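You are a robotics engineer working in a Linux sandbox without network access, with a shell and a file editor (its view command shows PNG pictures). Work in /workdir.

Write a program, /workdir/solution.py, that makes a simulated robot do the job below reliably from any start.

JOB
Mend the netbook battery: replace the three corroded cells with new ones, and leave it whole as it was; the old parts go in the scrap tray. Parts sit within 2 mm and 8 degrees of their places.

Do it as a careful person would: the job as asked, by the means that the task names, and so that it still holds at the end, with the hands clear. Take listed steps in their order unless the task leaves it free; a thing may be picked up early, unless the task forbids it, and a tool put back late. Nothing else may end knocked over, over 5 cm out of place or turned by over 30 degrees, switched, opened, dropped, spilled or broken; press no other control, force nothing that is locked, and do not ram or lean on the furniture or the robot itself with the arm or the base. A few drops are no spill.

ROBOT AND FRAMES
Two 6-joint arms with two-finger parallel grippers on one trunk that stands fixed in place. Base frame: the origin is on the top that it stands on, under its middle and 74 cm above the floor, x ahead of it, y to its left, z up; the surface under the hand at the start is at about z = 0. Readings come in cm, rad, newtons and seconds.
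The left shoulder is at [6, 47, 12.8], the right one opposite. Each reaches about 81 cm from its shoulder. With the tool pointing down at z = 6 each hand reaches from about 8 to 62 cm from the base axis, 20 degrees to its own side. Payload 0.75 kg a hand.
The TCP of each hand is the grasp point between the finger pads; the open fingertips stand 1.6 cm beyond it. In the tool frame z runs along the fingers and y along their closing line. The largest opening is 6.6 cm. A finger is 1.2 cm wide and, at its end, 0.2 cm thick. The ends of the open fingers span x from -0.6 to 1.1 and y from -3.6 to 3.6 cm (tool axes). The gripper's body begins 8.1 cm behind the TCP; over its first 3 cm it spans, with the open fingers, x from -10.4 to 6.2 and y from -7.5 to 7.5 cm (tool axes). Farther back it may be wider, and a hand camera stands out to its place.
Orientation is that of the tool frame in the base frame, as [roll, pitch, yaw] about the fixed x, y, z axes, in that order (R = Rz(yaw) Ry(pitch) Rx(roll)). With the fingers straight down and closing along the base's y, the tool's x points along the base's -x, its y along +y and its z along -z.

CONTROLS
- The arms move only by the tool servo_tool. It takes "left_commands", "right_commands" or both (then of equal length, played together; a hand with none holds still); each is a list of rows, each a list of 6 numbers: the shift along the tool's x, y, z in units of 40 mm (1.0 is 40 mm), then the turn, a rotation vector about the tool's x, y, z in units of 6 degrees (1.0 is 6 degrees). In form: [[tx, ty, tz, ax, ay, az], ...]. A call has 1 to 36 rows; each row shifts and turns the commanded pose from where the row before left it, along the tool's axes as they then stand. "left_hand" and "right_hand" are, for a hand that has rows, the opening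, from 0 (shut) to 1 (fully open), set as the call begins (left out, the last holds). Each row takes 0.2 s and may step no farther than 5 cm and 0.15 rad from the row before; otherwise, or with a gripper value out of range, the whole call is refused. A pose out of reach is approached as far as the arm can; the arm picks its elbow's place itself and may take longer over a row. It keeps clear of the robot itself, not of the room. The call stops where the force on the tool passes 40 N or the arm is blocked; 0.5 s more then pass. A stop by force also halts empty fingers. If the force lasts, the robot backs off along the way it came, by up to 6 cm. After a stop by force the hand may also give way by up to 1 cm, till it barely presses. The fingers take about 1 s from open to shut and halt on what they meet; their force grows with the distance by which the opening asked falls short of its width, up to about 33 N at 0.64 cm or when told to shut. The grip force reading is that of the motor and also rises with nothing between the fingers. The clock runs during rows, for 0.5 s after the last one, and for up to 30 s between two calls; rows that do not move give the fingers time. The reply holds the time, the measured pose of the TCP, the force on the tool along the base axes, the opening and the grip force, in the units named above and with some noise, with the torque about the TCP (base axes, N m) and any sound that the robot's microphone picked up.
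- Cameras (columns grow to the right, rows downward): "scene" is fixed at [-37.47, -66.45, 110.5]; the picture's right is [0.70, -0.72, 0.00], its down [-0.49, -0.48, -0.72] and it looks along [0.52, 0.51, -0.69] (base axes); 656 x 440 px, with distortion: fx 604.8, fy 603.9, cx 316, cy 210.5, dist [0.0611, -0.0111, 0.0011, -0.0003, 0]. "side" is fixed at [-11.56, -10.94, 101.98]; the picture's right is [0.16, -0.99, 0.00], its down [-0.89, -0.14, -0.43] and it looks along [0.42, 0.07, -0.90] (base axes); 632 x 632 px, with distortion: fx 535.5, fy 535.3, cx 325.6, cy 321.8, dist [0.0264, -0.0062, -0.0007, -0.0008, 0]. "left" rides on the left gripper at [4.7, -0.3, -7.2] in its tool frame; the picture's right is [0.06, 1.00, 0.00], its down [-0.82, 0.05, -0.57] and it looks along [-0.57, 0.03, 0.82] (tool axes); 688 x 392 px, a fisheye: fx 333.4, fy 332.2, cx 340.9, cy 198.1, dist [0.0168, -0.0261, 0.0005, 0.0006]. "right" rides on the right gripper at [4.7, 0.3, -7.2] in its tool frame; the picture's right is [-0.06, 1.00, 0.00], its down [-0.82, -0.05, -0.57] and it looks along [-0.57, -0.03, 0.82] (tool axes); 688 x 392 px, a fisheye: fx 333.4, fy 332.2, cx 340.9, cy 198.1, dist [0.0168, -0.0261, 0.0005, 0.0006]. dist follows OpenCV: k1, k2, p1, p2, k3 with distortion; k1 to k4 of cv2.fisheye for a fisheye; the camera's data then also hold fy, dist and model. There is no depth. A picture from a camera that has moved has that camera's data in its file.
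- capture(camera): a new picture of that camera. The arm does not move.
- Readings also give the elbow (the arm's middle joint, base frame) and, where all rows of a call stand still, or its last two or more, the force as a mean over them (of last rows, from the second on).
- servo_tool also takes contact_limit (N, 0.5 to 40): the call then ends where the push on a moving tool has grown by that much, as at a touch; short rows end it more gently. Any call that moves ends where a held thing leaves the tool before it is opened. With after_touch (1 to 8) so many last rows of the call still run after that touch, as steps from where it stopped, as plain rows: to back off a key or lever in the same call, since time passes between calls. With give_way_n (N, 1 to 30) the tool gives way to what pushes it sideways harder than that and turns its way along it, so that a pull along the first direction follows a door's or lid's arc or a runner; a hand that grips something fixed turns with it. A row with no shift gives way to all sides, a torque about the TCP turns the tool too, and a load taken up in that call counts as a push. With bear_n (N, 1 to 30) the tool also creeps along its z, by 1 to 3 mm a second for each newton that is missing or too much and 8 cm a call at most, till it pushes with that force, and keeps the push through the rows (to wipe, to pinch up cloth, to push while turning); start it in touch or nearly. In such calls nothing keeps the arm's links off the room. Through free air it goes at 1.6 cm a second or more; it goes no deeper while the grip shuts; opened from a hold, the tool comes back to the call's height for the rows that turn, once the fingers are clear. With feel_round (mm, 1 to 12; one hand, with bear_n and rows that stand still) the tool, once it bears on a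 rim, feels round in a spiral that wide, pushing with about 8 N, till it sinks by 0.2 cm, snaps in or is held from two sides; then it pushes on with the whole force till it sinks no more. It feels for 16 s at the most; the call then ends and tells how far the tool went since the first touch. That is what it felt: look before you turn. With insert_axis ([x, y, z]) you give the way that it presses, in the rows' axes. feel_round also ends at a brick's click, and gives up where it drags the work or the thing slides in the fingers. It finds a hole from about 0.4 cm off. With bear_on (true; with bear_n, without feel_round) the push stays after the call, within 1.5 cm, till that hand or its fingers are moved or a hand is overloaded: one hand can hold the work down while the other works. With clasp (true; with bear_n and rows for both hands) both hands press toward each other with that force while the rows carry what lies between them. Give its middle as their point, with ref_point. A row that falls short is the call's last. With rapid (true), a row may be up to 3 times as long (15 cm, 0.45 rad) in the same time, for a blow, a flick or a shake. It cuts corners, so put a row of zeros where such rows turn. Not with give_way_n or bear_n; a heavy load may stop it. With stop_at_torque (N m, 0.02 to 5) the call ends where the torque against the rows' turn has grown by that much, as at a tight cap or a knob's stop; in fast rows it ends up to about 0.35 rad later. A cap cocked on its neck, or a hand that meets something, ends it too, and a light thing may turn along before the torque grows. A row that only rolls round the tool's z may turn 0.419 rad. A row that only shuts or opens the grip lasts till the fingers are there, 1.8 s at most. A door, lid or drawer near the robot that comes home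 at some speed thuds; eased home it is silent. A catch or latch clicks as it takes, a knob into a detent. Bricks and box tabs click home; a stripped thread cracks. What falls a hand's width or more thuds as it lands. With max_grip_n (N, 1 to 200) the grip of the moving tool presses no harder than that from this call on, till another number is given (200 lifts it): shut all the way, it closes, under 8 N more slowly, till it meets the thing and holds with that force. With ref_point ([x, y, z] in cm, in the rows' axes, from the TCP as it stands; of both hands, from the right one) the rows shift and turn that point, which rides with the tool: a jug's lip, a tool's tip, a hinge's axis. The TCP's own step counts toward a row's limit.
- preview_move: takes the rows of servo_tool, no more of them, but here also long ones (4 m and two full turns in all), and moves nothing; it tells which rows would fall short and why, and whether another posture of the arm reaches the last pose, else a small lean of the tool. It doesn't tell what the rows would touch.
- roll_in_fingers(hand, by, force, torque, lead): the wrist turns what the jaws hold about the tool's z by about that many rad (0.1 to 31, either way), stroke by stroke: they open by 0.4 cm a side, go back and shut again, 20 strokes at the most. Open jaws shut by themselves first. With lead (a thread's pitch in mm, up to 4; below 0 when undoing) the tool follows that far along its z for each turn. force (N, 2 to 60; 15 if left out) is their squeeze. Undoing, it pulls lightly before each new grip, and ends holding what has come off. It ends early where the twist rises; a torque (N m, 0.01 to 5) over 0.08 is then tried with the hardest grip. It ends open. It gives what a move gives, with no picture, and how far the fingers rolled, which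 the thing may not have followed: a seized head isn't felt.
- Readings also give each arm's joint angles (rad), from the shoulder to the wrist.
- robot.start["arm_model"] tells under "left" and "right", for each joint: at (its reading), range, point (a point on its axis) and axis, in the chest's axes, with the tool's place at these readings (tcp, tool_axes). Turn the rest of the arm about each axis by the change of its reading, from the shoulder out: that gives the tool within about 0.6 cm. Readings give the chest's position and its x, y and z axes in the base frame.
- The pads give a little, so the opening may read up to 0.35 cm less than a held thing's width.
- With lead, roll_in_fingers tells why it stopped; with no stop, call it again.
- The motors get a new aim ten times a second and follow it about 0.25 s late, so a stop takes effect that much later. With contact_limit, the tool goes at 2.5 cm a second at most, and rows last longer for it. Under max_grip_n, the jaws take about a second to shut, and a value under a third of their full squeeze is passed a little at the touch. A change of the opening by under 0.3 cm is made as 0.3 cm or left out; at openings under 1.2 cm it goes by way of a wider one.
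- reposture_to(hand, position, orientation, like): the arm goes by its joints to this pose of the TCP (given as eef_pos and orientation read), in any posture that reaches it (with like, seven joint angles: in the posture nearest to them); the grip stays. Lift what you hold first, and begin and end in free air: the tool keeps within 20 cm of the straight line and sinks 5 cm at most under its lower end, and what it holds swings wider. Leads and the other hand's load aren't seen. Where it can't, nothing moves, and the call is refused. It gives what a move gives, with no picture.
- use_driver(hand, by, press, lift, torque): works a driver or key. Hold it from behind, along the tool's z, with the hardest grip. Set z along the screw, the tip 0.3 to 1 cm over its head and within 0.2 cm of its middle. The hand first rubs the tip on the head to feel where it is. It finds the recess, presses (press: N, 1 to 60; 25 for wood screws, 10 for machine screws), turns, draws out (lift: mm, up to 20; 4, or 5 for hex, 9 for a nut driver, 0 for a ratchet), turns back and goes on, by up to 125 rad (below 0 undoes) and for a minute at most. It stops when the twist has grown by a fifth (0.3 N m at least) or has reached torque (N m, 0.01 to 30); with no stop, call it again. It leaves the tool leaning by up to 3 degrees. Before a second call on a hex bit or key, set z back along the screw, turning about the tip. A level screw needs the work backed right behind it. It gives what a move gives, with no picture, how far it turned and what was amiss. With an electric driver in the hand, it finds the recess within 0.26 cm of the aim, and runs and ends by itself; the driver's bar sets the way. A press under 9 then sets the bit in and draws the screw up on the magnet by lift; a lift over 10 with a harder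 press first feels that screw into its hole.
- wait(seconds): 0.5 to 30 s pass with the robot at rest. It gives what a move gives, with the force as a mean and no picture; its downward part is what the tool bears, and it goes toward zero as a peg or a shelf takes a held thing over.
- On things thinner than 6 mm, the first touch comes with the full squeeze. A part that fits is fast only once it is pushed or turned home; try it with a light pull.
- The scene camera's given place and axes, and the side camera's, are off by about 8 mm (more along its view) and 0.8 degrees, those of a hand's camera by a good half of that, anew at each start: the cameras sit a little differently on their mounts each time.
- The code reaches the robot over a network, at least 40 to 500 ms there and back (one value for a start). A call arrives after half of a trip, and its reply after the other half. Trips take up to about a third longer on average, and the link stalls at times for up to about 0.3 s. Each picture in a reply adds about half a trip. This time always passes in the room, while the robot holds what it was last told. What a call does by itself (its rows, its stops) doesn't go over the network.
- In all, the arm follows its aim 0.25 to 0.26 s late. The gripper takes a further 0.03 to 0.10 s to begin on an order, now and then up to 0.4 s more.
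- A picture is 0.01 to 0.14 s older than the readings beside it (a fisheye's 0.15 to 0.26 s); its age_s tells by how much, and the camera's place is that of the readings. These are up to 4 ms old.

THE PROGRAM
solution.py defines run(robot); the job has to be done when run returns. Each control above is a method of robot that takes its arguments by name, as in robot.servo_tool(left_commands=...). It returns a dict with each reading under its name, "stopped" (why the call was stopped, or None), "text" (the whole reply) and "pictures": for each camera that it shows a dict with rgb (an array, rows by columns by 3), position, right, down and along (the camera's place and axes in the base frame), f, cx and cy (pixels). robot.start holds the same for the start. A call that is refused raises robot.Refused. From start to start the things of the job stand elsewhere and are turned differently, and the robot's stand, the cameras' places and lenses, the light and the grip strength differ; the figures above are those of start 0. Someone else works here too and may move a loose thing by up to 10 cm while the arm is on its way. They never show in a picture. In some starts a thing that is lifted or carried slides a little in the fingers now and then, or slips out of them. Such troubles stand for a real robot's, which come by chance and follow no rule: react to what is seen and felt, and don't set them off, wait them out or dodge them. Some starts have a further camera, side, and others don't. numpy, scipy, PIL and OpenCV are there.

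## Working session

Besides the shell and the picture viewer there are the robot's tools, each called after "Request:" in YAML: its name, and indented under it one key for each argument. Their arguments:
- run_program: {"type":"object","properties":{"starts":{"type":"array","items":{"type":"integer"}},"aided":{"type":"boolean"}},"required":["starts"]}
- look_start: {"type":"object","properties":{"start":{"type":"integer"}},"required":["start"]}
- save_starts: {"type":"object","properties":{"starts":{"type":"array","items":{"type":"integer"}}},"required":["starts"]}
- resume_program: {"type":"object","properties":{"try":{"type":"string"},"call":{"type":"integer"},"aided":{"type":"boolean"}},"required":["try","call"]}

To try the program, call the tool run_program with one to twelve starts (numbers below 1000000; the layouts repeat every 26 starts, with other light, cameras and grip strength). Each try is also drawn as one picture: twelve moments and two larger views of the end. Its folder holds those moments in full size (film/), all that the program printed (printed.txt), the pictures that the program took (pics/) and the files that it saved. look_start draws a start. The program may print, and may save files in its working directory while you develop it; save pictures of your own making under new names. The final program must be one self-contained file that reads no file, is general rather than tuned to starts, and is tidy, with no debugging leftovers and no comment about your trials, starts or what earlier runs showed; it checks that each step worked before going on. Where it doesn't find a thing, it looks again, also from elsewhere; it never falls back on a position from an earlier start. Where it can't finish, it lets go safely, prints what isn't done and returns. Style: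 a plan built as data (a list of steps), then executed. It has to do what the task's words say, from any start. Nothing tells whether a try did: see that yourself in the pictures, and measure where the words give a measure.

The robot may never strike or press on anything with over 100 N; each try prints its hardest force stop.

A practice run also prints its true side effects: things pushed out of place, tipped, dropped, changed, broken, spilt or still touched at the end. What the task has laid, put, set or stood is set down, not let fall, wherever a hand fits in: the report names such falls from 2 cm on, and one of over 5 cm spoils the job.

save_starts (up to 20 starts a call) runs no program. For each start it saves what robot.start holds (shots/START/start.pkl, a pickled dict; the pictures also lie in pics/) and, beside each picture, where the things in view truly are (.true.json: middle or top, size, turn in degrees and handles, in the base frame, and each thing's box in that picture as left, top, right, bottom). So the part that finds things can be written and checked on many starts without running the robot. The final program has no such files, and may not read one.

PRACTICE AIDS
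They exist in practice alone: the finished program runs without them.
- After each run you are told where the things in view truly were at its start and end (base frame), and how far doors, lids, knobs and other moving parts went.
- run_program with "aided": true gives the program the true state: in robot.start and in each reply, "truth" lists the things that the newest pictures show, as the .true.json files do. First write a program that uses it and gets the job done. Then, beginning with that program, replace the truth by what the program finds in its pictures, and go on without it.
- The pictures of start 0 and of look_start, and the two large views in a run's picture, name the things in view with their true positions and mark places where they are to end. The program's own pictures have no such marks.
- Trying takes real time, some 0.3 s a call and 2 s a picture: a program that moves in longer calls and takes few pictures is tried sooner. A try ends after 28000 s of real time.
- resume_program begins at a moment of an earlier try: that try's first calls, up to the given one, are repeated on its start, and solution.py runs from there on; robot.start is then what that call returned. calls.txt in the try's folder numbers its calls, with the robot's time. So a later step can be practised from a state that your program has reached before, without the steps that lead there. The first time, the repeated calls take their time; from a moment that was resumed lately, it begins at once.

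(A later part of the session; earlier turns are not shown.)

```bash
cd /workdir; cat src/50_table.py src/30_models.py src/25_hand.py
```

```text
# ---------------------------------------------------------------- finding things on the table

GRID = 0.25  # cm per cell of a map
TABLE = np.array([[-4.0, -28.0], [72.0, 72.0]])  # the part of the table that is mapped
LYING = spread((1.0, 1.0, 0.08), (0.4, 0.3, 6))  # how well the pose of a thing on the table is known
COLOURS = ("wood", "dark", "white", "green", "red", "brown", "pale")
BESIDE_SHOULDER = 52.0  # from this y on, pale wood is taken for a wall rather than for glare


def colour_classes(rgb):
    """One layer for each of COLOURS; a pixel may belong to none, and pale is a kind of wood."""
    r, g, b = np.moveaxis(cv2.GaussianBlur(rgb, (0, 0), 0.8) + 1, -1, 0)
    green = (g > 1.16 * r) & (g > 1.1 * b) & (g - r > 10)
    red = (g < 0.5 * r) & (b > 0.55 * g) & (r > 60)
    grey = (b > 0.74 * r) & ~green
    wood = (g > 0.765 * r) & (g < 0.95 * r) & (b > 0.4 * r) & ~grey & (r > 60)
    brown = (g < 0.765 * r) & ~red & ~grey & (r > 40)
    dark = (grey & (g < 100)) | ((r < 45) & ~green)
    return np.stack([wood, dark, grey & (g >= 100), green, red, brown, wood & (b > 0.67 * r)], -1).astype(np.float32)


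def grid_points(area, z):
    x, y = np.meshgrid(*(np.arange(lo, hi, GRID) for lo, hi in area.T), indexing="ij")
    return np.stack([x, y, np.full_like(x, z)], -1)


def top_view(view, area, z):
    """The picture's colour classes laid on a level plane, and how steeply each place is seen."""
    P = apply(inv(view.T), grid_points(area, z))
    uv = view.project(P)
    seen = view.sees(uv) & (P[..., 2] > 0)
    layers = colour_classes(view.rgb)
    maps = np.dstack([cv2.remap(layers[..., i:i + 4], *np.float32(np.moveaxis(uv, -1, 0)), cv2.INTER_LINEAR)
                      for i in (0, 4)])
    return maps * seen[..., None], seen * (view.T[2, 3] - z) / norm(P, axis=-1)


def disc(cm):
    size = int(cm / GRID) // 2 * 2 + 1
    return cv2.getStructuringElement(cv2.MORPH_ELLIPSE, (size, size))


def broad(mask, cm):
    """The parts of a map that are at least this wide."""
    return cv2.morphologyEx(mask.astype(np.uint8), cv2.MORPH_OPEN, disc(cm)) > 0


def patch(x, y, mirror=False):
    """Sample points over a rectangle, with its mirror images in both axes if asked."""
    lo, hi = box(x, y, 0)[:, :2]
    axes = [np.linspace(a, b, min(int((b - a) / 0.45) + 2, 8)) for a, b in zip(lo, hi)]
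    points = np.stack(np.meshgrid(*axes), -1).reshape(-1, 2)
    return np.concatenate([points * flip for flip in ((1, 1), (1, -1), (-1, 1), (-1, -1))])[::3] if mirror else points


class Kind:
    """How one kind of thing looks and is held.

    pattern lists (colours, weight, points) as seen from above on the level pattern_z; its first entry covers the
    middle. rest_z is the origin's height on the table. The fingertips hold it at the height pinch, where it is
    width wide."""

    def __init__(self, name, model, boxes, pattern, pattern_z, period=180, rest_z=0.0, width=0.0, pinch=0.0,
                 least_in_view=0.5):
        self.name, self.model, self.boxes, self.pattern, self.pattern_z = name, model, boxes, pattern, pattern_z
        self.period, self.rest_z, self.width, self.pinch = period, rest_z, width, pinch
        self.least_in_view = least_in_view
        self.half, self.top = np.max(boxes, (0, 1))[:2], np.max(boxes, (0, 1))[2]
        self.spine = np.linspace(-1, 1, 15)[:, None] * (self.half[0] - self.half[1] / 2) * X


def cell_kind(name, wrapper, colours, weight, pinch):
    around = np.r_[patch((0, 3), (1.7, 2.1), True), patch((4.2, 4.6), (0, 0.5), True)]
    pattern = [(colours, weight, patch((-2.9, 2.1), 0.5)), (["red"], 0.75 - weight, patch((2.7, 3.1), 0.45)),
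               (["wood", "dark"], 0.25, around)]
    return Kind(name, cell_model(wrapper), CELL_BOXES, pattern, 1.0, 360, CELL_RADIUS, 1.8, pinch, 0.85)


LABELLED = [(["white"], 0.35, patch(5.4, 1.0)), (["dark"], 0.4, patch((6.7, 10.6), (0.2, 1.3), True)),
            (["wood"], 0.25, patch((0, 10), (4.6, 5.0), True))]
PACK = Kind("battery", pack_model, PACK_BOXES, LABELLED, 3.4, least_in_view=0.4)
LID = Kind("lid", lid_model, LID_BOXES, LABELLED, 2.5, width=3.6, pinch=0.7)
CASE = Kind("case", case_model([]), CASE_BOXES,
            [(["dark", "green", "brown", "red"], 0.25, patch(6, 0.7)),
             (["dark"], 0.25, patch((0, 11), (1.3, 1.6), True)), (["dark"], 0.25, patch((11.4, 13.2), (0, 0.9), True)),
             (["wood"], 0.25, np.r_[patch((0, 12), (3.2, 3.6), True), patch((14.6, 15), (0, 1), True)])], 0.9)
BOARD = Kind("board", board_model, [PLATE, BLOCK],
             [(["white"], 0.3, patch(0.9, 0.3)), (["green"], 0.45, patch((2.3, 7.5), (0.1, 0.6), True)),
              (["wood"], 0.25, patch((0, 7), (1.7, 2.1), True))], 0.5, width=1.41, pinch=0.48)
NEW_CELL = cell_kind("new cell", "green", ["green"], 0.5, -0.38)
OLD_CELL = cell_kind("corroded cell", "spotted", ["brown", "white"], 0.3, -0.46)
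TRAY = Kind("scrap tray", tray_model, TRAY_BOXES,
            [(["red", "brown", "white", "dark"], 0.1, patch(3, 4)),
             (["red"], 0.55, np.r_[patch((4.7, 5.1), (0, 5.2), True), patch((0, 4.2), (5.7, 6.1), True)]),
             (["wood"], 0.35, np.r_[patch((6.3, 6.7), (0, 5.2), True), patch((0, 4.2), (7.3, 7.7), True)])], 2.0)


def pattern_matches(view, kind, heading, most=5):
    """Poses on the table where the picture's colours suit this kind of thing, the best first.

    A thing whose ends look alike is taken to point within a quarter turn of the heading."""
    layers, steep = top_view(view, TABLE, kind.pattern_z)
    seen = steep > 0.3
    maps = [layers[..., [COLOURS.index(c) for c in colours]].sum(-1) * seen for colours, _, _ in kind.pattern]
    backdrop = broad(layers[..., 1:3].sum(-1) > 0.5, 9)
    key = cv2.dilate(np.uint8((maps[0] > 0.5) & ~backdrop), disc(0.8)) > 0
    centres = np.argwhere(key[::2, ::2]) * 2
    yaws = heading + np.arange(-kind.period / 2, kind.period / 2, 5.0)
    score = np.zeros((len(yaws), len(centres)))
    pad = int(16 / GRID)
    for (_, weight, points), match in zip(kind.pattern, maps):
        votes = np.pad(2 * match - seen, pad).astype(np.float32)
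        stride = (votes.shape[1], 1)
        for row, yaw in zip(score, yaws):
            offsets = np.rint(points @ turn(Z, yaw)[:2, :2].T / GRID).astype(int) @ stride
            row += weight * votes.ravel()[((centres + pad) @ stride)[:, None] + offsets].mean(1)
    found = []
    while len(centres) and len(found) < most and score.max() > 0.35:
        i, j = np.unravel_index(score.argmax(), score.shape)
        found.append(flat(*(TABLE[0] + centres[j] * GRID), yaws[i], kind.rest_z))
        local = (centres - centres[j]) * GRID @ turn(Z, yaws[i])[:2, :2]
        score[:, (np.abs(local) < kind.boxes[0][1, :2] + 0.4).all(1)] = 0
    return found


def fit_near(view, model, place, sd, search=(0.8, 0.8, 0, 6)):
    """Fits a model round a place in the base frame; search gives the range in x, y, z and yaw."""
    prior = inv(view.T) @ place
    fine = max(0.05, 0.006 * norm(prior[:3, 3]))
    ranges = {0: (search[0], 2 * fine), 1: (search[1], fine), 2: (search[2], 0.7), 5: (np.radians(search[3]), 0.015)}
    fit = fit_pose(view, prior, model, sd, search_pose(view, prior, model, ranges))
    fit.place = view.T @ fit.T
    return fit


def sound(fit, within=0.15, count=30):
    return fit.share > 0.6 and fit.count > count and fit.sd[:2].max() < within


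def sightings(view, kind, heading=90.0, model=None, rough=False):
    """Fits of all things of a kind in this picture; rough allows for an uncalibrated arm or a thing that lies high."""
    sd, search = (spread(1.5, 4), (1.6, 1.0, 2.8, 5)) if rough else (LYING, (0.9, 0.8, 0, 7))
    model = model or kind.model
    fits = [fit_near(view, model, T, sd, search) for T in pattern_matches(view, kind, heading)]
    fits = [fit_near(view, model, fit.place, sd, search) if rough and 0.3 < fit.share < 0.8 else fit for fit in fits]
    return [fit for fit in fits if sound(fit, 0.3) and fit.in_view > kind.least_in_view]


def distance_map(mask):
    """How far each place is from the mask; negative inside it."""
    outside, inside = (cv2.distanceTransform(np.uint8(m), cv2.DIST_L2, 5) for m in (~mask, mask))
    return (outside - inside) * GRID


def map_values(values, points):
    ij = np.clip(np.rint((points[..., :2] - TABLE[0]) / GRID).astype(int), 0, np.array(values.shape) - 1)
    return values[ij[..., 0], ij[..., 1]]


def box_gap(place, half, points):
    """How far points lie beside a rectangle of these half sizes."""
    return norm(np.maximum(np.abs(apply(inv(place), points)[..., :2]) - half, 0), axis=-1)


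class Table:
    """Where the table is bare, and how far each place is from the walls, the leaflet and other tall things."""

    def __init__(self, views=()):
        self.points = grid_points(TABLE, 0.0)
        wood, low = np.zeros((2,) + self.points.shape[:2], bool)
        for view in views:
            layers, steep = top_view(view, TABLE, 0.0)
            wall = layers[..., 6] * (self.points[..., 1] > BESIDE_SHOULDER)
            wood |= broad((layers[..., 0] - wall > 0.6) & (steep > 0.45), 1.0)
            low |= broad((layers[..., 4:6].sum(-1) > 0.5) & (steep > 0.45), 2.5)
        labels = cv2.connectedComponents(np.uint8(wood))[1]
        self.bare = wood & (labels == np.bincount(labels.ravel(), wood.ravel()).argmax())
        self.from_tall = distance_map(broad(~self.bare & ~low, 7.5))

    def room_for(self, thing, things):
        """How far each place is from all that is not bare table, this one of the things left aside."""
        taken = ~self.bare
        for other in things:
            if other is not thing:
                taken |= box_gap(other.place, other.kind.half, self.points) == 0
        return distance_map(taken)

    def free_places(self, thing, things):
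        """Places where a long thing could lie with room for the fingers, the nearest and roomiest first."""
        room = self.room_for(thing, things)
        centres = self.points[::4, ::4].reshape(-1, 3)
        found = []
        for angle in (0, -20, 20, -45, 45, -70, 70, 90):
            yaw = yaw_of(thing.place) + angle
            spines = centres[:, None] + apply(flat(0, 0, yaw), thing.kind.spine)
            gap = map_values(room, spines).min(1) - thing.kind.half[1]
            cost = 0.2 * norm(centres - thing.place[:3, 3], axis=1) + 0.03 * abs(angle) - 6 * np.minimum(gap, 3.2)
            found += [(cost[i], *centres[i, :2], yaw) for i in np.flatnonzero(gap > 1.2)]
        return (flat(x, y, yaw, thing.kind.rest_z) for _, x, y, yaw in sorted(found)[:1500])


# ---------------------------------------------------------------- the parts
# Each part's x runs along it, towards the plus end. A cell's origin is its middle, the others' their underside.

CELL_RADIUS, CAP_RADIUS, CELL_END, CELL_BAND = 0.9, 0.72, 3.25, 2.5
SEAT_X, SEAT_Z, MARK_X, FLOOR_Z = (6.9, 0.0, -6.9), 1.18, 2.28, 0.26
TRAY_FLOOR, CELL_AREA = 0.4, 10.5  # the area is that of a cell's wrapper, seen from above
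BOARD_SEAT, LID_SEAT = shift(z=2.1), shift(z=0.9)

CELL_BOXES = [box(3.25, CELL_RADIUS, CELL_RADIUS)]
PLATE, BLOCK = box(7.92, 0.9, (0, 0.15)), box(1.5, 0.705, (0.15, 0.93))
LID_BOXES = [box(11.1, 1.79, (0, 2.45))]
EARS = [box((11 * end, 13.58 * end), 1.275, (0, 0.85)) for end in (-1, 1)]
END_WALLS = [box((10.35 * end, 10.79 * end), 1.52, (0, 1.76)) for end in (-1, 1)]
CASE_BOXES = [box(11.1, 1.795, (0, 0.85))] + EARS + END_WALLS
PACK_BOXES = [box(11.1, 1.79, (0, 3.35))] + EARS
DIVIDERS = [box((x - 0.25, x + 0.25), 0.85, (0, 2.85)) for x in (-3.45, 3.45)]
TRAY_BOXES = [box(5.5, 6.5, (0, 2.4))]
SIDE_WALLS = [box(11.1, (1.0 * side, 1.8 * side), (0, 1.0)) for side in (-1, 1)]


def label(z):
    return rectangle(-6.03, 6.03, -1.317, 1.317, z, "white")


def plus_mark(x, arm=0.495, half=0.147):
    edges, centre = Edges(), np.array([x, 0, FLOOR_Z])
    for u, v in ((X, Y), (-X, Y), (Y, X), (-Y, X)):
        edges += line(centre + arm * u - half * v, centre + arm * u + half * v, -u, "red", 0.1, 0.07)
        for side in (-v, v):
            edges += line(centre + half * (u + side), centre + arm * u + half * side, -side, "red", 0.1, 0.07)
    return edges


def pole_marks(x, side):
    plus, minus = x + MARK_X * side, x - MARK_X * side
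    return plus_mark(plus) + rectangle(minus - 0.507, minus + 0.507, -0.146, 0.146, FLOOR_Z, "white", 0.15, 0.1)


def pack_model(eye):
    return outline(PACK_BOXES, eye, "dark") + label(3.45)


def lid_label(_eye):
    return label(2.55)


def lid_model(eye):
    return outline(LID_BOXES, eye, "dark") + lid_label(eye)


def case_model(contents, poles=()):
    """The open case with these boxes in it; poles says for each seat to which side of it its plus mark lies."""
    contents = contents + DIVIDERS
    marks = sum((pole_marks(x, side) for x, side in zip(SEAT_X, poles)), Edges())
    return lambda eye: (outline(CASE_BOXES, eye, "dark", contents)
                        + unhidden(marks, eye, contents + END_WALLS + SIDE_WALLS))


def tray_model(eye):
    """The straight parts of the rim, where no outer wall shows below them."""
    edges = rectangle(-5.5, 5.5, -6.5, 6.5, 2.4, "red", 0.25, 0.25)
    straight = (np.abs(edges.P[:, :2]) < (4.3, 5.3)).any(1)
    return edges[straight & (((edges.P - eye) * edges.inward).sum(1) < 0.15 * (eye[2] - 2.4))]


def board_model(eye):
    rings = sum((arc(np.array([x, 0, 0.15]), X, Y, 0.46, "gold", 20) for x in (-3.45, 3.45)), Edges())
    return (unhidden(outline([PLATE], eye, "green") + rings, eye, [BLOCK])
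            + outline([BLOCK], eye, "white", step=0.2, end_step=0.12))


def cell_model(wrapper):
    """A cell whose wrapper shows edges of this kind."""

    def model(eye):
        up = unit(eye * (0, 1, 1))
        across = np.cross(up, X)
        limb = np.degrees(np.arccos(min(CELL_RADIUS / norm(eye[1:]), 0.9)))
        near_half, far_half = (20 - limb, limb - 20), (limb + 20, 340 - limb)
        edges = arc(CELL_BAND * X, up, across, CELL_RADIUS, "red", 12, X, near_half)
        edges += arc((0.06 - CELL_END) * X, up, across, CAP_RADIUS if eye[0] < -CELL_END - 1 else CELL_RADIUS - 0.02,
                     wrapper, 12, X, near_half)
        edges += arc((CELL_END - 0.02) * X, up, across, CELL_RADIUS - 0.02, "red", 12, -X,
                     far_half if eye[0] > CELL_END else near_half)
        for angle in np.radians((-limb, limb)):
            out = np.cos(angle) * up + np.sin(angle) * across
            ends = [x * X + CELL_RADIUS * out for x in (-CELL_END, CELL_BAND, CELL_END)]
            edges += line(ends[0], ends[1], -out, wrapper, 0.2) + line(ends[1], ends[2], -out, "red", 0.15)
        return edges

    return model


# ---------------------------------------------------------------- the hand as its camera sees it

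TIP = np.array([0.44, 0.0, 1.45])  # middle of the fingertips, in the tool frame
WRIST = np.array([0.0, 0.0, -20.0])
FINGER_SHAPE = np.array([(-0.1, 0, 1.425), (0.98, -0.14, 1.425), (1.78, 0.97, -2), (2.1, 1.5, -3.5),
                         (2.4, 1.4, -3.9), (2.5, 4.4, -4.3), (2.5, 6, -6), (-1.5, 6, -7), (-1.5, 0, -7),
                         (-1.12, 0, -4.5), (-0.69, 0, -2)])
SHUT_FINGERS = [box((-0.3, 1.2), 0.5, (0.4, 1.5)), box((-0.9, 1.9), 1.3, (-3, 0.4))]
# The outside of the fingers when they are open round a cell.
FINGERS_OUTSIDE = np.array([(x, side * y, z) for x, y, z in ((-0.1, 1.4, 1.45), (1.0, 1.4, 1.45), (-0.3, 1.7, 0.4),
                                                             (1.2, 1.7, 0.4), (-0.5, 2.0, -0.6), (1.5, 2.0, -0.6),
                                                             (0.4, 2.4, -2), (0.4, 5.6, -4.3), (-10.4, 2.5, -8))
                            for side in (-1, 1)])


def open_fingers(_eye):
    edges = Edges()
    for side in (-1, 1):
        tip, top, back, root, knee = (FINGER_SHAPE[[0, 1, 2, 9, 10]] + 3.3 * Y) * (1, side, 1)
        edges += (line(tip, tip + 1.08 * X, -Z, "finger", 0.06) + line(tip, knee, X, "finger", 0.15)
                  + line(knee, root, X, "finger", 0.2) + line(top, back, -X, "finger", 0.15))
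    return edges


def fit_mount(view, stated):
    """The camera's true pose in the tool frame, from a picture of the open fingers."""
    found = search_pose(view, inv(stated), open_fingers, {0: (1.4, 0.08), 1: (1.2, 0.08), 2: (1.6, 0.12)})
    fit = fit_pose(view, inv(stated), open_fingers, spread(0.4, 0.4), found)
    return inv(fit.T), fit.share


def finger_mask(view, mount, opening):
    mask = np.zeros(view.raw.shape[:2], np.uint8)
    rim = np.concatenate([np.linspace(a, b, 6)[:-1] for a, b in zip(FINGER_SHAPE, np.roll(FINGER_SHAPE, -1, 0))])
    for side in (-1, 1):
        uv = view.project(apply(inv(mount), (rim + opening / 2 * Y) * (1, side, 1)))
        cv2.fillPoly(mask, [np.rint(uv).astype(np.int32)], 1)
    return cv2.dilate(mask, np.ones((5, 5))) > 0
```

```bash
cd /workdir; cat src/*.py > solution.py; cmp solution.py dev/final_v2.py && echo identical; awk 'length>120' solution.py | wc -l; grep -n -i "open(\|truth\|pickle\|imwrite\|debug\|start [0-9]" solution.py
```

```text
identical
0
```

Request:
run_program:
  starts: [388,389,390,391,392,393,394,395,396,397,398,399]

```text
start 388: the program ran to its end; ended at 544 s after 356 calls; force stops 0; side effects: none; picture: runs/092_start388/film.png
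truly, at the start (base frame, cm): green cell middle [38.3, 26.4, 0.9], turned -163.0 degrees; green cell middle [15.1, 23.7, 0.9], turned -20.0 degrees; green cell middle [39.9, 15.3, 0.9], turned 143.0 degrees; battery lid middle [30.6, 18.0, 2.2], turned -90.0 degrees; scrap tray top [34.4, -10.7, 0.4], turned -67.0 degrees; cell rest middle [32.6, 41.5, 0.7], turned -90.0 degrees; battery leaflet middle [58.1, 30.8, 13.3], turned -81.0 degrees; battery case middle [30.6, 18.0, 1.4], turned -90.0 degrees; scrap tray middle [34.4, -10.7, 1.2], turned -67.0 degrees
truly, at the end (base frame, cm): green cell middle [30.7, 17.9, 1.2], turned -90.0 degrees; green cell middle [30.7, 24.8, 1.2], turned -90.0 degrees; green cell middle [30.7, 11.0, 1.2], turned -90.0 degrees; battery lid middle [30.7, 17.9, 2.2], turned -90.0 degrees; corroded cell middle [34.4, -11.6, 1.3], turned -77.0 degrees; corroded cell middle [31.2, -11.9, 1.3], turned -77.0 degrees; corroded cell middle [37.3, -9.9, 1.3], turned -67.0 degrees; scrap tray top [34.5, -10.8, 0.4], turned -67.0 degrees; battery case middle [30.7, 17.9, 1.4], turned -90.0 degrees; cell rest middle [32.6, 41.5, 0.7], turned -90.0 degrees; scrap tray middle [34.5, -10.8, 1.2], turned -67.0 degrees; battery leaflet middle [58.1, 30.8, 13.3], turned -81.0 degrees
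The battery is mended.

start 389: the program ran to its end; ended at 526 s after 369 calls; force stops 0; side effects: none; picture: runs/092_start389/film.png
truly, at the start (base frame, cm): green cell middle [14.2, 33.2, 0.9], turned 59.0 degrees; green cell middle [39.2, 19.0, 0.9], turned -114.0 degrees; green cell middle [39.4, 31.7, 0.9], turned 1.0 degrees; battery lid middle [30.6, 18.0, 2.2], turned -90.0 degrees; scrap tray top [35.4, -11.0, 0.4], turned -130.0 degrees; cell rest middle [32.6, 41.5, 0.7], turned -90.0 degrees; battery case middle [30.6, 18.0, 1.4], turned -90.0 degrees; battery leaflet middle [56.4, 21.1, 13.3], turned -87.0 degrees; scrap tray middle [35.4, -11.0, 1.2], turned -130.0 degrees
truly, at the end (base frame, cm): green cell middle [30.4, 24.9, 1.2], turned -89.0 degrees; green cell middle [30.6, 11.2, 1.2], turned -89.0 degrees; green cell middle [30.5, 18.1, 1.2], turned -89.0 degrees; battery lid middle [30.5, 18.0, 2.2], turned -89.0 degrees; corroded cell middle [39.1, -14.0, 1.3], turned -129.0 degrees; corroded cell middle [35.6, -11.2, 1.3], turned -128.0 degrees; corroded cell middle [32.6, -9.6, 1.3], turned -119.0 degrees; scrap tray top [35.4, -11.0, 0.4], turned -129.0 degrees; cell rest middle [32.6, 41.5, 0.7], turned -90.0 degrees; battery case middle [30.5, 18.0, 1.4], turned -89.0 degrees; scrap tray middle [35.4, -11.0, 1.2], turned -129.0 degrees; battery leaflet middle [56.4, 21.1, 13.3], turned -87.0 degrees
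The battery is mended.

start 390: the program ran to its end; ended at 573 s after 334 calls; force stops 0; side effects: none; picture: runs/092_start390/film.png
truly, at the start (base frame, cm): green cell middle [36.2, 26.8, 0.9], turned 53.0 degrees; green cell middle [17.1, 20.0, 0.9], turned -59.0 degrees; green cell middle [17.7, 31.1, 0.9], turned -153.0 degrees; battery lid middle [25.6, 18.0, 2.2], turned -90.0 degrees; scrap tray top [25.5, -5.8, 0.4], turned -118.0 degrees; cell rest middle [27.6, 41.5, 0.7], turned -90.0 degrees; battery case middle [25.6, 18.0, 1.4], turned -90.0 degrees; battery leaflet middle [56.0, 8.8, 13.3], turned -94.0 degrees
truly, at the end (base frame, cm): green cell middle [26.0, 17.4, 1.2], turned -88.0 degrees; green cell middle [26.2, 10.5, 1.2], turned -89.0 degrees; green cell middle [25.7, 24.3, 1.2], turned -89.0 degrees; battery lid middle [26.0, 17.4, 2.2], turned -89.0 degrees; corroded cell middle [24.8, -5.5, 1.3], turned -118.0 degrees; corroded cell middle [28.3, -7.4, 1.3], turned -118.0 degrees; corroded cell middle [21.9, -4.0, 1.3], turned -119.0 degrees; scrap tray top [25.5, -5.8, 0.4], turned -118.0 degrees; cell rest middle [27.6, 41.5, 0.7], turned -90.0 degrees; battery case middle [26.0, 17.4, 1.4], turned -89.0 degrees; scrap tray middle [25.5, -5.8, 1.2], turned -118.0 degrees; battery leaflet middle [56.0, 8.8, 13.3], turned -94.0 degrees
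The battery is mended.

start 391: the program ran to its end; ended at 585 s after 351 calls; force stops 0; side effects: none; picture: runs/092_start391/film.png
truly, at the start (base frame, cm): green cell middle [25.7, 35.4, 0.9], turned -139.0 degrees; green cell middle [27.4, 20.0, 0.9], turned 59.0 degrees; green cell middle [11.5, 28.5, 0.9], turned 61.0 degrees; battery lid middle [20.6, 18.0, 2.2], turned -90.0 degrees; scrap tray top [23.5, -10.0, 0.4], turned -59.0 degrees; cell rest middle [25.4, 43.0, 0.7], turned -82.0 degrees; battery case middle [20.6, 18.0, 1.4], turned -90.0 degrees; battery leaflet middle [49.1, 15.0, 13.3], turned -95.0 degrees; scrap tray middle [23.5, -10.0, 1.2], turned -59.0 degrees
truly, at the end (base frame, cm): green cell middle [20.8, 25.1, 1.2], turned -90.0 degrees; green cell middle [20.9, 11.3, 1.2], turned -90.0 degrees; green cell middle [20.8, 18.1, 1.2], turned -90.0 degrees; battery lid middle [20.9, 18.1, 2.2], turned -90.0 degrees; corroded cell middle [22.5, -10.2, 1.3], turned 121.0 degrees; corroded cell middle [26.2, -8.5, 1.3], turned -59.0 degrees; corroded cell middle [21.1, -11.9, 1.3], turned -60.0 degrees; scrap tray top [23.5, -10.0, 0.4], turned -59.0 degrees; cell rest middle [25.4, 43.0, 0.7], turned -82.0 degrees; battery case middle [20.9, 18.1, 1.4], turned -90.0 degrees; battery leaflet middle [49.1, 15.0, 13.3], turned -95.0 degrees; scrap tray middle [23.5, -10.0, 1.2], turned -59.0 degrees
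The battery is mended.

start 392: the program ran to its end; ended at 683 s after 356 calls; force stops 0; side effects: none; picture: runs/092_start392/film.png
truly, at the start (base frame, cm): green cell middle [37.5, 20.9, 0.9], turned -126.0 degrees; green cell middle [18.3, 18.5, 0.9], turned -30.0 degrees; green cell middle [22.1, 26.7, 0.9], turned 52.0 degrees; battery lid middle [30.6, 18.0, 2.2], turned -90.0 degrees; scrap tray top [21.7, -6.1, 0.4], turned -67.0 degrees; scrap tray middle [21.7, -6.1, 1.2], turned -67.0 degrees; battery case middle [30.6, 18.0, 1.4], turned -90.0 degrees; battery leaflet middle [53.7, 9.4, 13.3], turned -95.0 degrees; cell rest middle [32.6, 41.5, 0.7], turned -90.0 degrees
truly, at the end (base frame, cm): green cell middle [30.4, 10.6, 1.2], turned -90.0 degrees; green cell middle [30.3, 17.4, 1.2], turned -90.0 degrees; green cell middle [30.3, 24.3, 1.2], turned -90.0 degrees; battery lid middle [30.3, 17.4, 2.2], turned -90.0 degrees; corroded cell middle [21.8, -6.2, 1.3], turned -65.0 degrees; corroded cell middle [24.7, -5.0, 1.3], turned -66.0 degrees; corroded cell middle [19.1, -7.5, 1.3], turned -66.0 degrees; scrap tray top [21.7, -6.1, 0.4], turned -67.0 degrees; cell rest middle [32.6, 41.5, 0.7], turned -90.0 degrees; battery case middle [30.3, 17.4, 1.4], turned -90.0 degrees; scrap tray middle [21.7, -6.1, 1.2], turned -67.0 degrees; battery leaflet middle [53.7, 9.4, 13.3], turned -95.0 degrees
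lay new cell 3 in, red end to plus: the new cell is not where it was
The battery is mended.

start 393: the program ran to its end; ended at 489 s after 338 calls; force stops 0; side effects: none; picture: runs/092_start393/film.png
truly, at the start (base frame, cm): green cell middle [46.9, 29.2, 0.9], turned -38.0 degrees; green cell middle [41.7, 18.3, 0.9], turned 72.0 degrees; green cell middle [45.9, 39.7, 0.9], turned -109.0 degrees; battery lid middle [35.6, 23.0, 2.2], turned -90.0 degrees; scrap tray top [28.4, -4.4, 0.4], turned -110.0 degrees; cell rest middle [37.6, 46.5, 0.7], turned -90.0 degrees; battery case middle [35.6, 23.0, 1.4], turned -90.0 degrees
truly, at the end (base frame, cm): green cell middle [35.0, 22.8, 1.2], turned -90.0 degrees; green cell middle [35.1, 15.9, 1.2], turned -90.0 degrees; green cell middle [35.1, 29.7, 1.2], turned -90.0 degrees; battery lid middle [35.1, 22.8, 2.2], turned -90.0 degrees; corroded cell middle [28.9, -4.6, 1.3], turned -109.0 degrees; corroded cell middle [31.7, -5.9, 1.3], turned -110.0 degrees; corroded cell middle [25.0, -3.6, 1.3], turned -110.0 degrees; scrap tray top [28.4, -4.5, 0.4], turned -110.0 degrees; battery case middle [35.1, 22.8, 1.4], turned -90.0 degrees; cell rest middle [37.6, 46.5, 0.7], turned -90.0 degrees; scrap tray middle [28.4, -4.5, 1.2], turned -110.0 degrees; battery leaflet middle [63.6, 22.0, 13.3], turned -83.0 degrees
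The battery is mended.

start 394: the program ran to its end; ended at 527 s after 378 calls; force stops 0; side effects: none; picture: runs/092_start394/film.png
truly, at the start (base frame, cm): green cell middle [45.8, 49.3, 0.9], turned -174.0 degrees; green cell middle [40.0, 17.9, 0.9], turned -104.0 degrees; green cell middle [23.1, 29.2, 0.9], turned -69.0 degrees; battery lid middle [30.6, 18.0, 2.2], turned -90.0 degrees; scrap tray top [29.9, -6.2, 0.4], turned -67.0 degrees; cell rest middle [32.6, 41.5, 0.7], turned -90.0 degrees
truly, at the end (base frame, cm): green cell middle [30.7, 24.7, 1.2], turned -89.0 degrees; green cell middle [30.9, 10.9, 1.2], turned -89.0 degrees; green cell middle [30.9, 17.8, 1.2], turned -89.0 degrees; battery lid middle [30.9, 17.8, 2.2], turned -89.0 degrees; corroded cell middle [29.5, -6.5, 1.3], turned -76.0 degrees; corroded cell middle [26.5, -7.2, 1.3], turned -77.0 degrees; corroded cell middle [32.5, -5.2, 1.3], turned -67.0 degrees; scrap tray top [29.9, -6.2, 0.4], turned -67.0 degrees; battery case middle [30.9, 17.8, 1.4], turned -89.0 degrees; cell rest middle [32.6, 41.5, 0.7], turned -90.0 degrees; scrap tray middle [29.9, -6.2, 1.2], turned -67.0 degrees; battery leaflet middle [57.9, 13.1, 13.3], turned -94.0 degrees
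put the board back: the board is not where it was
The battery is mended.

start 395: the program ran to its end; ended at 585 s after 360 calls; force stops 0; side effects: none; picture: runs/092_start395/film.png
truly, at the start (base frame, cm): green cell middle [37.9, 22.6, 0.9], turned -83.0 degrees; green cell middle [24.4, 5.8, 0.9], turned 118.0 degrees; green cell middle [10.1, 23.6, 0.9], turned 30.0 degrees; battery lid middle [30.6, 18.0, 2.2], turned -90.0 degrees; scrap tray top [29.7, -7.5, 0.4], turned -59.0 degrees; scrap tray middle [29.7, -7.5, 1.2], turned -59.0 degrees; battery case middle [30.6, 18.0, 1.4], turned -90.0 degrees; cell rest middle [32.6, 41.5, 0.7], turned -90.0 degrees; battery leaflet middle [59.8, 8.8, 13.3], turned -89.0 degrees
truly, at the end (base frame, cm): green cell middle [30.4, 17.7, 1.2], turned -90.0 degrees; green cell middle [30.6, 10.9, 1.2], turned -90.0 degrees; green cell middle [30.5, 24.6, 1.2], turned -90.0 degrees; battery lid middle [30.5, 17.7, 2.3], turned -90.0 degrees; corroded cell middle [32.7, -6.1, 1.3], turned -66.0 degrees; corroded cell middle [30.7, -6.9, 1.3], turned -60.0 degrees; corroded cell middle [27.3, -9.4, 1.3], turned -60.0 degrees; scrap tray top [29.7, -7.5, 0.4], turned -59.0 degrees; battery case middle [30.5, 17.7, 1.4], turned -90.0 degrees; cell rest middle [32.6, 41.5, 0.7], turned -90.0 degrees; scrap tray middle [29.7, -7.5, 1.2], turned -59.0 degrees; battery leaflet middle [59.8, 8.8, 13.3], turned -89.0 degrees
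The battery is mended.

start 396: the program ran to its end; ended at 546 s after 338 calls; force stops 0; side effects: none; picture: runs/092_start396/film.png
truly, at the start (base frame, cm): green cell middle [38.3, 28.7, 0.9], turned 94.0 degrees; green cell middle [19.1, 25.5, 0.9], turned -96.0 degrees; green cell middle [9.6, 32.4, 0.9], turned -112.0 degrees; battery lid middle [30.6, 18.0, 2.2], turned -90.0 degrees; scrap tray top [19.0, 3.5, 0.4], turned -96.0 degrees; scrap tray middle [19.0, 3.5, 1.2], turned -96.0 degrees; cell rest middle [32.6, 41.5, 0.7], turned -90.0 degrees; battery case middle [30.6, 18.0, 1.4], turned -90.0 degrees; battery leaflet middle [53.1, 6.0, 13.3], turned -85.0 degrees
truly, at the end (base frame, cm): green cell middle [30.3, 18.0, 1.2], turned -89.0 degrees; green cell middle [30.3, 11.1, 1.2], turned -89.0 degrees; green cell middle [30.1, 24.9, 1.2], turned -89.0 degrees; battery lid middle [30.2, 18.0, 2.2], turned -89.0 degrees; corroded cell middle [18.2, 3.7, 1.3], turned 85.0 degrees; corroded cell middle [21.8, 3.4, 1.3], turned 84.0 degrees; corroded cell middle [15.3, 3.9, 1.3], turned 84.0 degrees; scrap tray top [19.0, 3.5, 0.4], turned -96.0 degrees; battery case middle [30.2, 18.0, 1.4], turned -89.0 degrees; cell rest middle [32.6, 41.5, 0.7], turned -90.0 degrees; scrap tray middle [19.0, 3.5, 1.2], turned -96.0 degrees; battery leaflet middle [53.1, 6.0, 13.3], turned -85.0 degrees
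The battery is mended.

start 397: the program ran to its end; ended at 514 s after 363 calls; force stops 0; side effects: none; picture: runs/092_start397/film.png
truly, at the start (base frame, cm): green cell middle [12.5, 25.7, 0.9], turned 161.0 degrees; green cell middle [20.4, 14.0, 0.9], turned -10.0 degrees; green cell middle [38.7, 4.5, 0.9], turned -95.0 degrees; battery lid middle [30.6, 18.0, 2.2], turned -90.0 degrees; scrap tray top [24.7, -6.5, 0.4], turned -108.0 degrees; cell rest middle [32.6, 41.5, 0.7], turned -90.0 degrees; battery case middle [30.6, 18.0, 1.4], turned -90.0 degrees; battery leaflet middle [56.2, 24.0, 13.3], turned -91.0 degrees
truly, at the end (base frame, cm): green cell middle [30.6, 24.5, 1.2], turned -90.0 degrees; green cell middle [30.6, 17.6, 1.2], turned -90.0 degrees; green cell middle [30.7, 10.6, 1.2], turned -90.0 degrees; battery lid middle [30.7, 17.5, 2.2], turned -90.0 degrees; corroded cell middle [25.0, -6.6, 1.3], turned -117.0 degrees; corroded cell middle [27.5, -7.6, 1.3], turned -108.0 degrees; corroded cell middle [21.8, -5.8, 1.3], turned -108.0 degrees; scrap tray top [24.7, -6.5, 0.4], turned -108.0 degrees; cell rest middle [32.6, 41.5, 0.7], turned -90.0 degrees; battery case middle [30.7, 17.5, 1.4], turned -90.0 degrees; battery leaflet middle [56.2, 24.0, 13.3], turned -91.0 degrees; scrap tray middle [24.7, -6.5, 1.2], turned -108.0 degrees
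The battery is mended.

start 398: the program ran to its end; ended at 490 s after 344 calls; force stops 0; side effects: none; picture: runs/092_start398/film.png
truly, at the start (base frame, cm): green cell middle [40.1, 11.7, 0.9], turned -14.0 degrees; green cell middle [41.1, 49.7, 0.9], turned -47.0 degrees; green cell middle [38.5, 35.3, 0.9], turned -62.0 degrees; battery lid middle [30.6, 23.0, 2.2], turned -90.0 degrees; scrap tray top [38.8, -5.0, 0.4], turned -74.0 degrees; cell rest middle [30.2, 49.3, 0.7], turned -87.0 degrees; battery case middle [30.6, 23.0, 1.4], turned -90.0 degrees; battery leaflet middle [61.2, 26.7, 13.3], turned -92.0 degrees
truly, at the end (base frame, cm): green cell middle [30.7, 15.8, 1.2], turned -90.0 degrees; green cell middle [30.6, 29.7, 1.2], turned -90.0 degrees; green cell middle [30.6, 22.7, 1.2], turned -90.0 degrees; battery lid middle [30.6, 22.8, 2.2], turned -90.0 degrees; corroded cell middle [39.1, -5.1, 1.3], turned -72.0 degrees; corroded cell middle [41.7, -4.4, 1.3], turned -74.0 degrees; corroded cell middle [35.8, -6.0, 1.3], turned -74.0 degrees; scrap tray top [38.8, -5.0, 0.4], turned -74.0 degrees; battery case middle [30.6, 22.8, 1.4], turned -90.0 degrees; cell rest middle [30.2, 49.3, 0.7], turned -87.0 degrees; battery leaflet middle [61.2, 26.7, 13.3], turned -92.0 degrees; scrap tray middle [38.8, -5.0, 1.2], turned -74.0 degrees
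The battery is mended.

start 399: the program ran to its end; ended at 524 s after 357 calls; force stops 0; side effects: none; picture: runs/092_start399/film.png
truly, at the start (base frame, cm): green cell middle [37.9, 21.8, 0.9], turned 91.0 degrees; green cell middle [34.0, 53.6, 0.9], turned -45.0 degrees; green cell middle [21.2, 45.8, 0.9], turned -92.0 degrees; battery lid middle [30.6, 18.0, 2.2], turned -90.0 degrees; scrap tray top [31.3, -7.5, 0.4], turned -73.0 degrees; cell rest middle [32.6, 41.5, 0.7], turned -90.0 degrees; battery case middle [30.6, 18.0, 1.4], turned -90.0 degrees; battery leaflet middle [58.2, 9.2, 13.3], turned -95.0 degrees
truly, at the end (base frame, cm): green cell middle [31.2, 10.6, 1.2], turned -89.0 degrees; green cell middle [31.0, 24.4, 1.2], turned -89.0 degrees; green cell middle [31.1, 17.6, 1.1], turned -89.0 degrees; battery lid middle [31.1, 17.5, 2.2], turned -89.0 degrees; corroded cell middle [31.8, -7.3, 1.3], turned -73.0 degrees; corroded cell middle [28.0, -8.1, 1.3], turned -84.0 degrees; corroded cell middle [34.7, -6.4, 1.3], turned -73.0 degrees; scrap tray top [31.3, -7.5, 0.4], turned -73.0 degrees; cell rest middle [32.6, 41.5, 0.7], turned -90.0 degrees; battery case middle [31.1, 17.5, 1.4], turned -89.0 degrees; scrap tray middle [31.3, -7.5, 1.2], turned -73.0 degrees; battery leaflet middle [58.2, 9.2, 13.3], turned -95.0 degrees
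The battery is mended.
```

View /workdir/runs/092_start399/film.png

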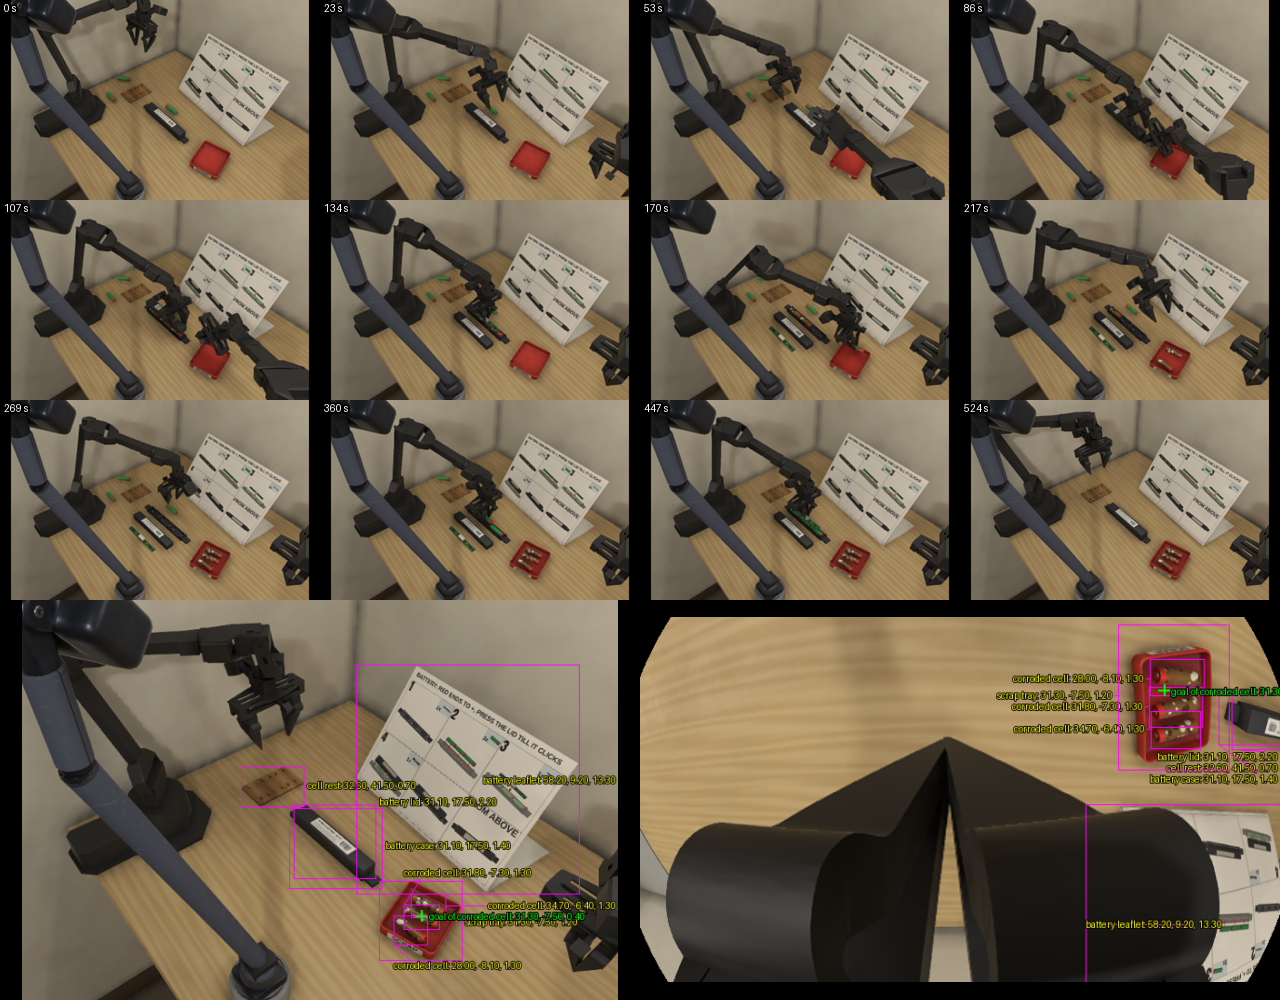

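View /workdir/runs/092_start395/film.png

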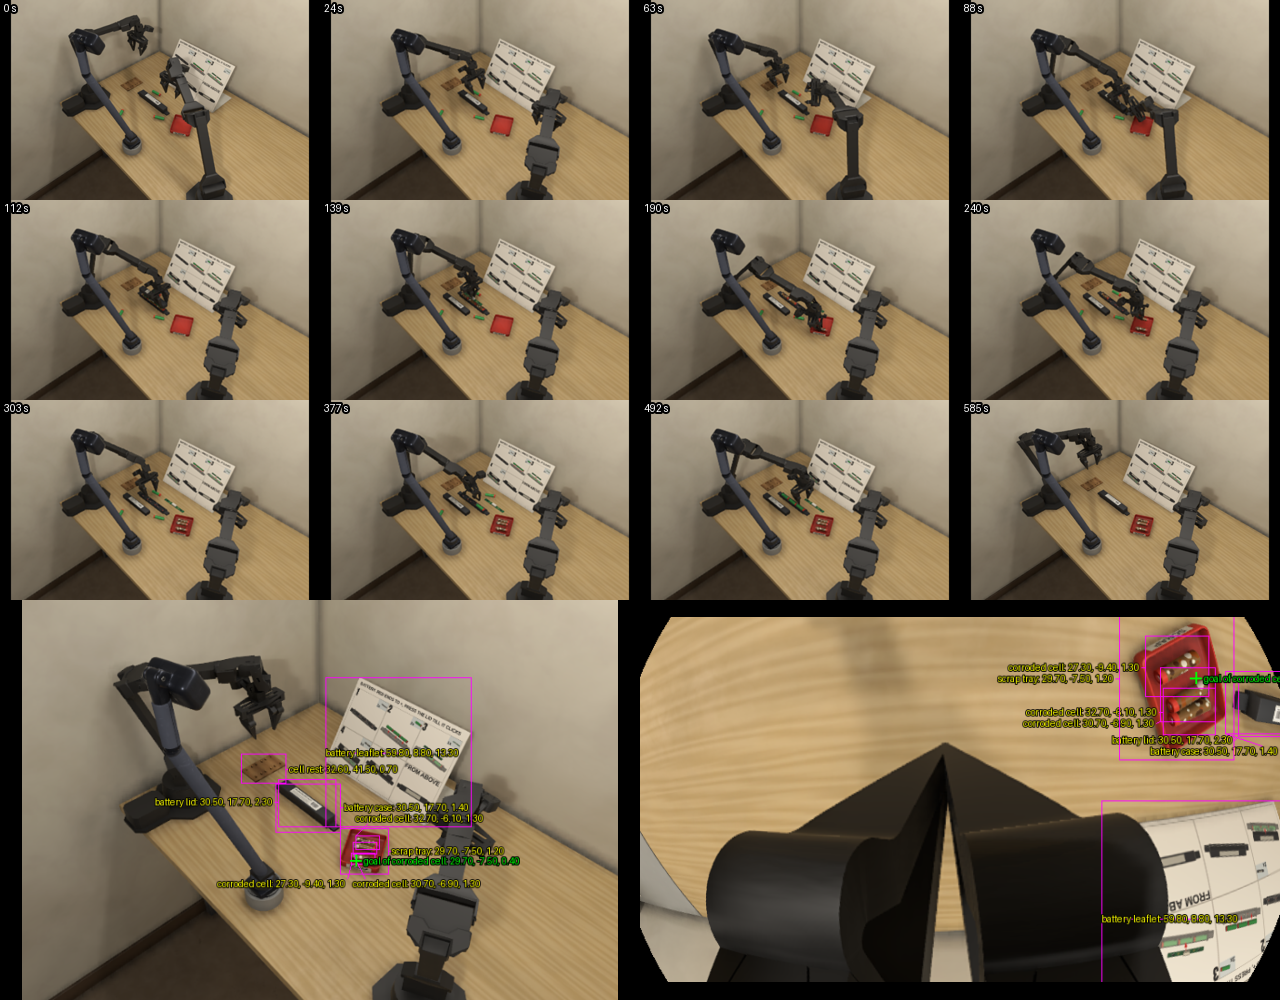

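```bash
cd /workdir; for r in runs/090_* runs/092_*; do echo "== $r"; cat $r/printed.txt; grep -c "" $r/calls.txt; done; ls runs/092_start395; grep -n -i "click\|snap" runs/092_start395/calls.txt | head
```

```text
== runs/090_start376
lay new cell 3 in, red end to plus: the new cell slipped out of the fingers
lay new cell 3 in, red end to plus: the arm was stopped on its way
lay new cell 3 in, red end to plus: the arm was stopped
lay new cell 3 in, red end to plus: the arm was stopped
lay new cell 3 in, red end to plus: the arm was stopped
lay new cell 3 in, red end to plus: the arm was stopped
Not done: lay new cell 3 in, red end to plus; put the board back; put the lid on; press the lid till it clicks; look the work over; take the hands away
292
== runs/090_start377
put corroded cell 1 in the scrap tray: the corroded cell slipped out of the fingers
The battery is mended.
392
== runs/090_start378
The battery is mended.
345
== runs/090_start379
The battery is mended.
347
== runs/090_start380
The battery is mended.
342
== runs/090_start381
The battery is mended.
337
== runs/090_start382
The battery is mended.
348
== runs/090_start383
The battery is mended.
350
== runs/090_start384
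lay new cell 3 in, red end to plus: the new cell is not where it was
The battery is mended.
354
== runs/090_start385
The battery is mended.
340
== runs/090_start386
The battery is mended.
348
== runs/090_start387
The battery is mended.
366
== runs/092_start388
The battery is mended.
356
== runs/092_start389
The battery is mended.
369
== runs/092_start390
The battery is mended.
334
== runs/092_start391
The battery is mended.
351
== runs/092_start392
lay new cell 3 in, red end to plus: the new cell is not where it was
The battery is mended.
356
== runs/092_start393
The battery is mended.
338
== runs/092_start394
put the board back: the board is not where it was
The battery is mended.
378
== runs/092_start395
The battery is mended.
360
== runs/092_start396
The battery is mended.
338
== runs/092_start397
The battery is mended.
363
== runs/092_start398
The battery is mended.
344
== runs/092_start399
The battery is mended.
357
calls.txt
film
film.png
pics
printed.txt
solution.py
```

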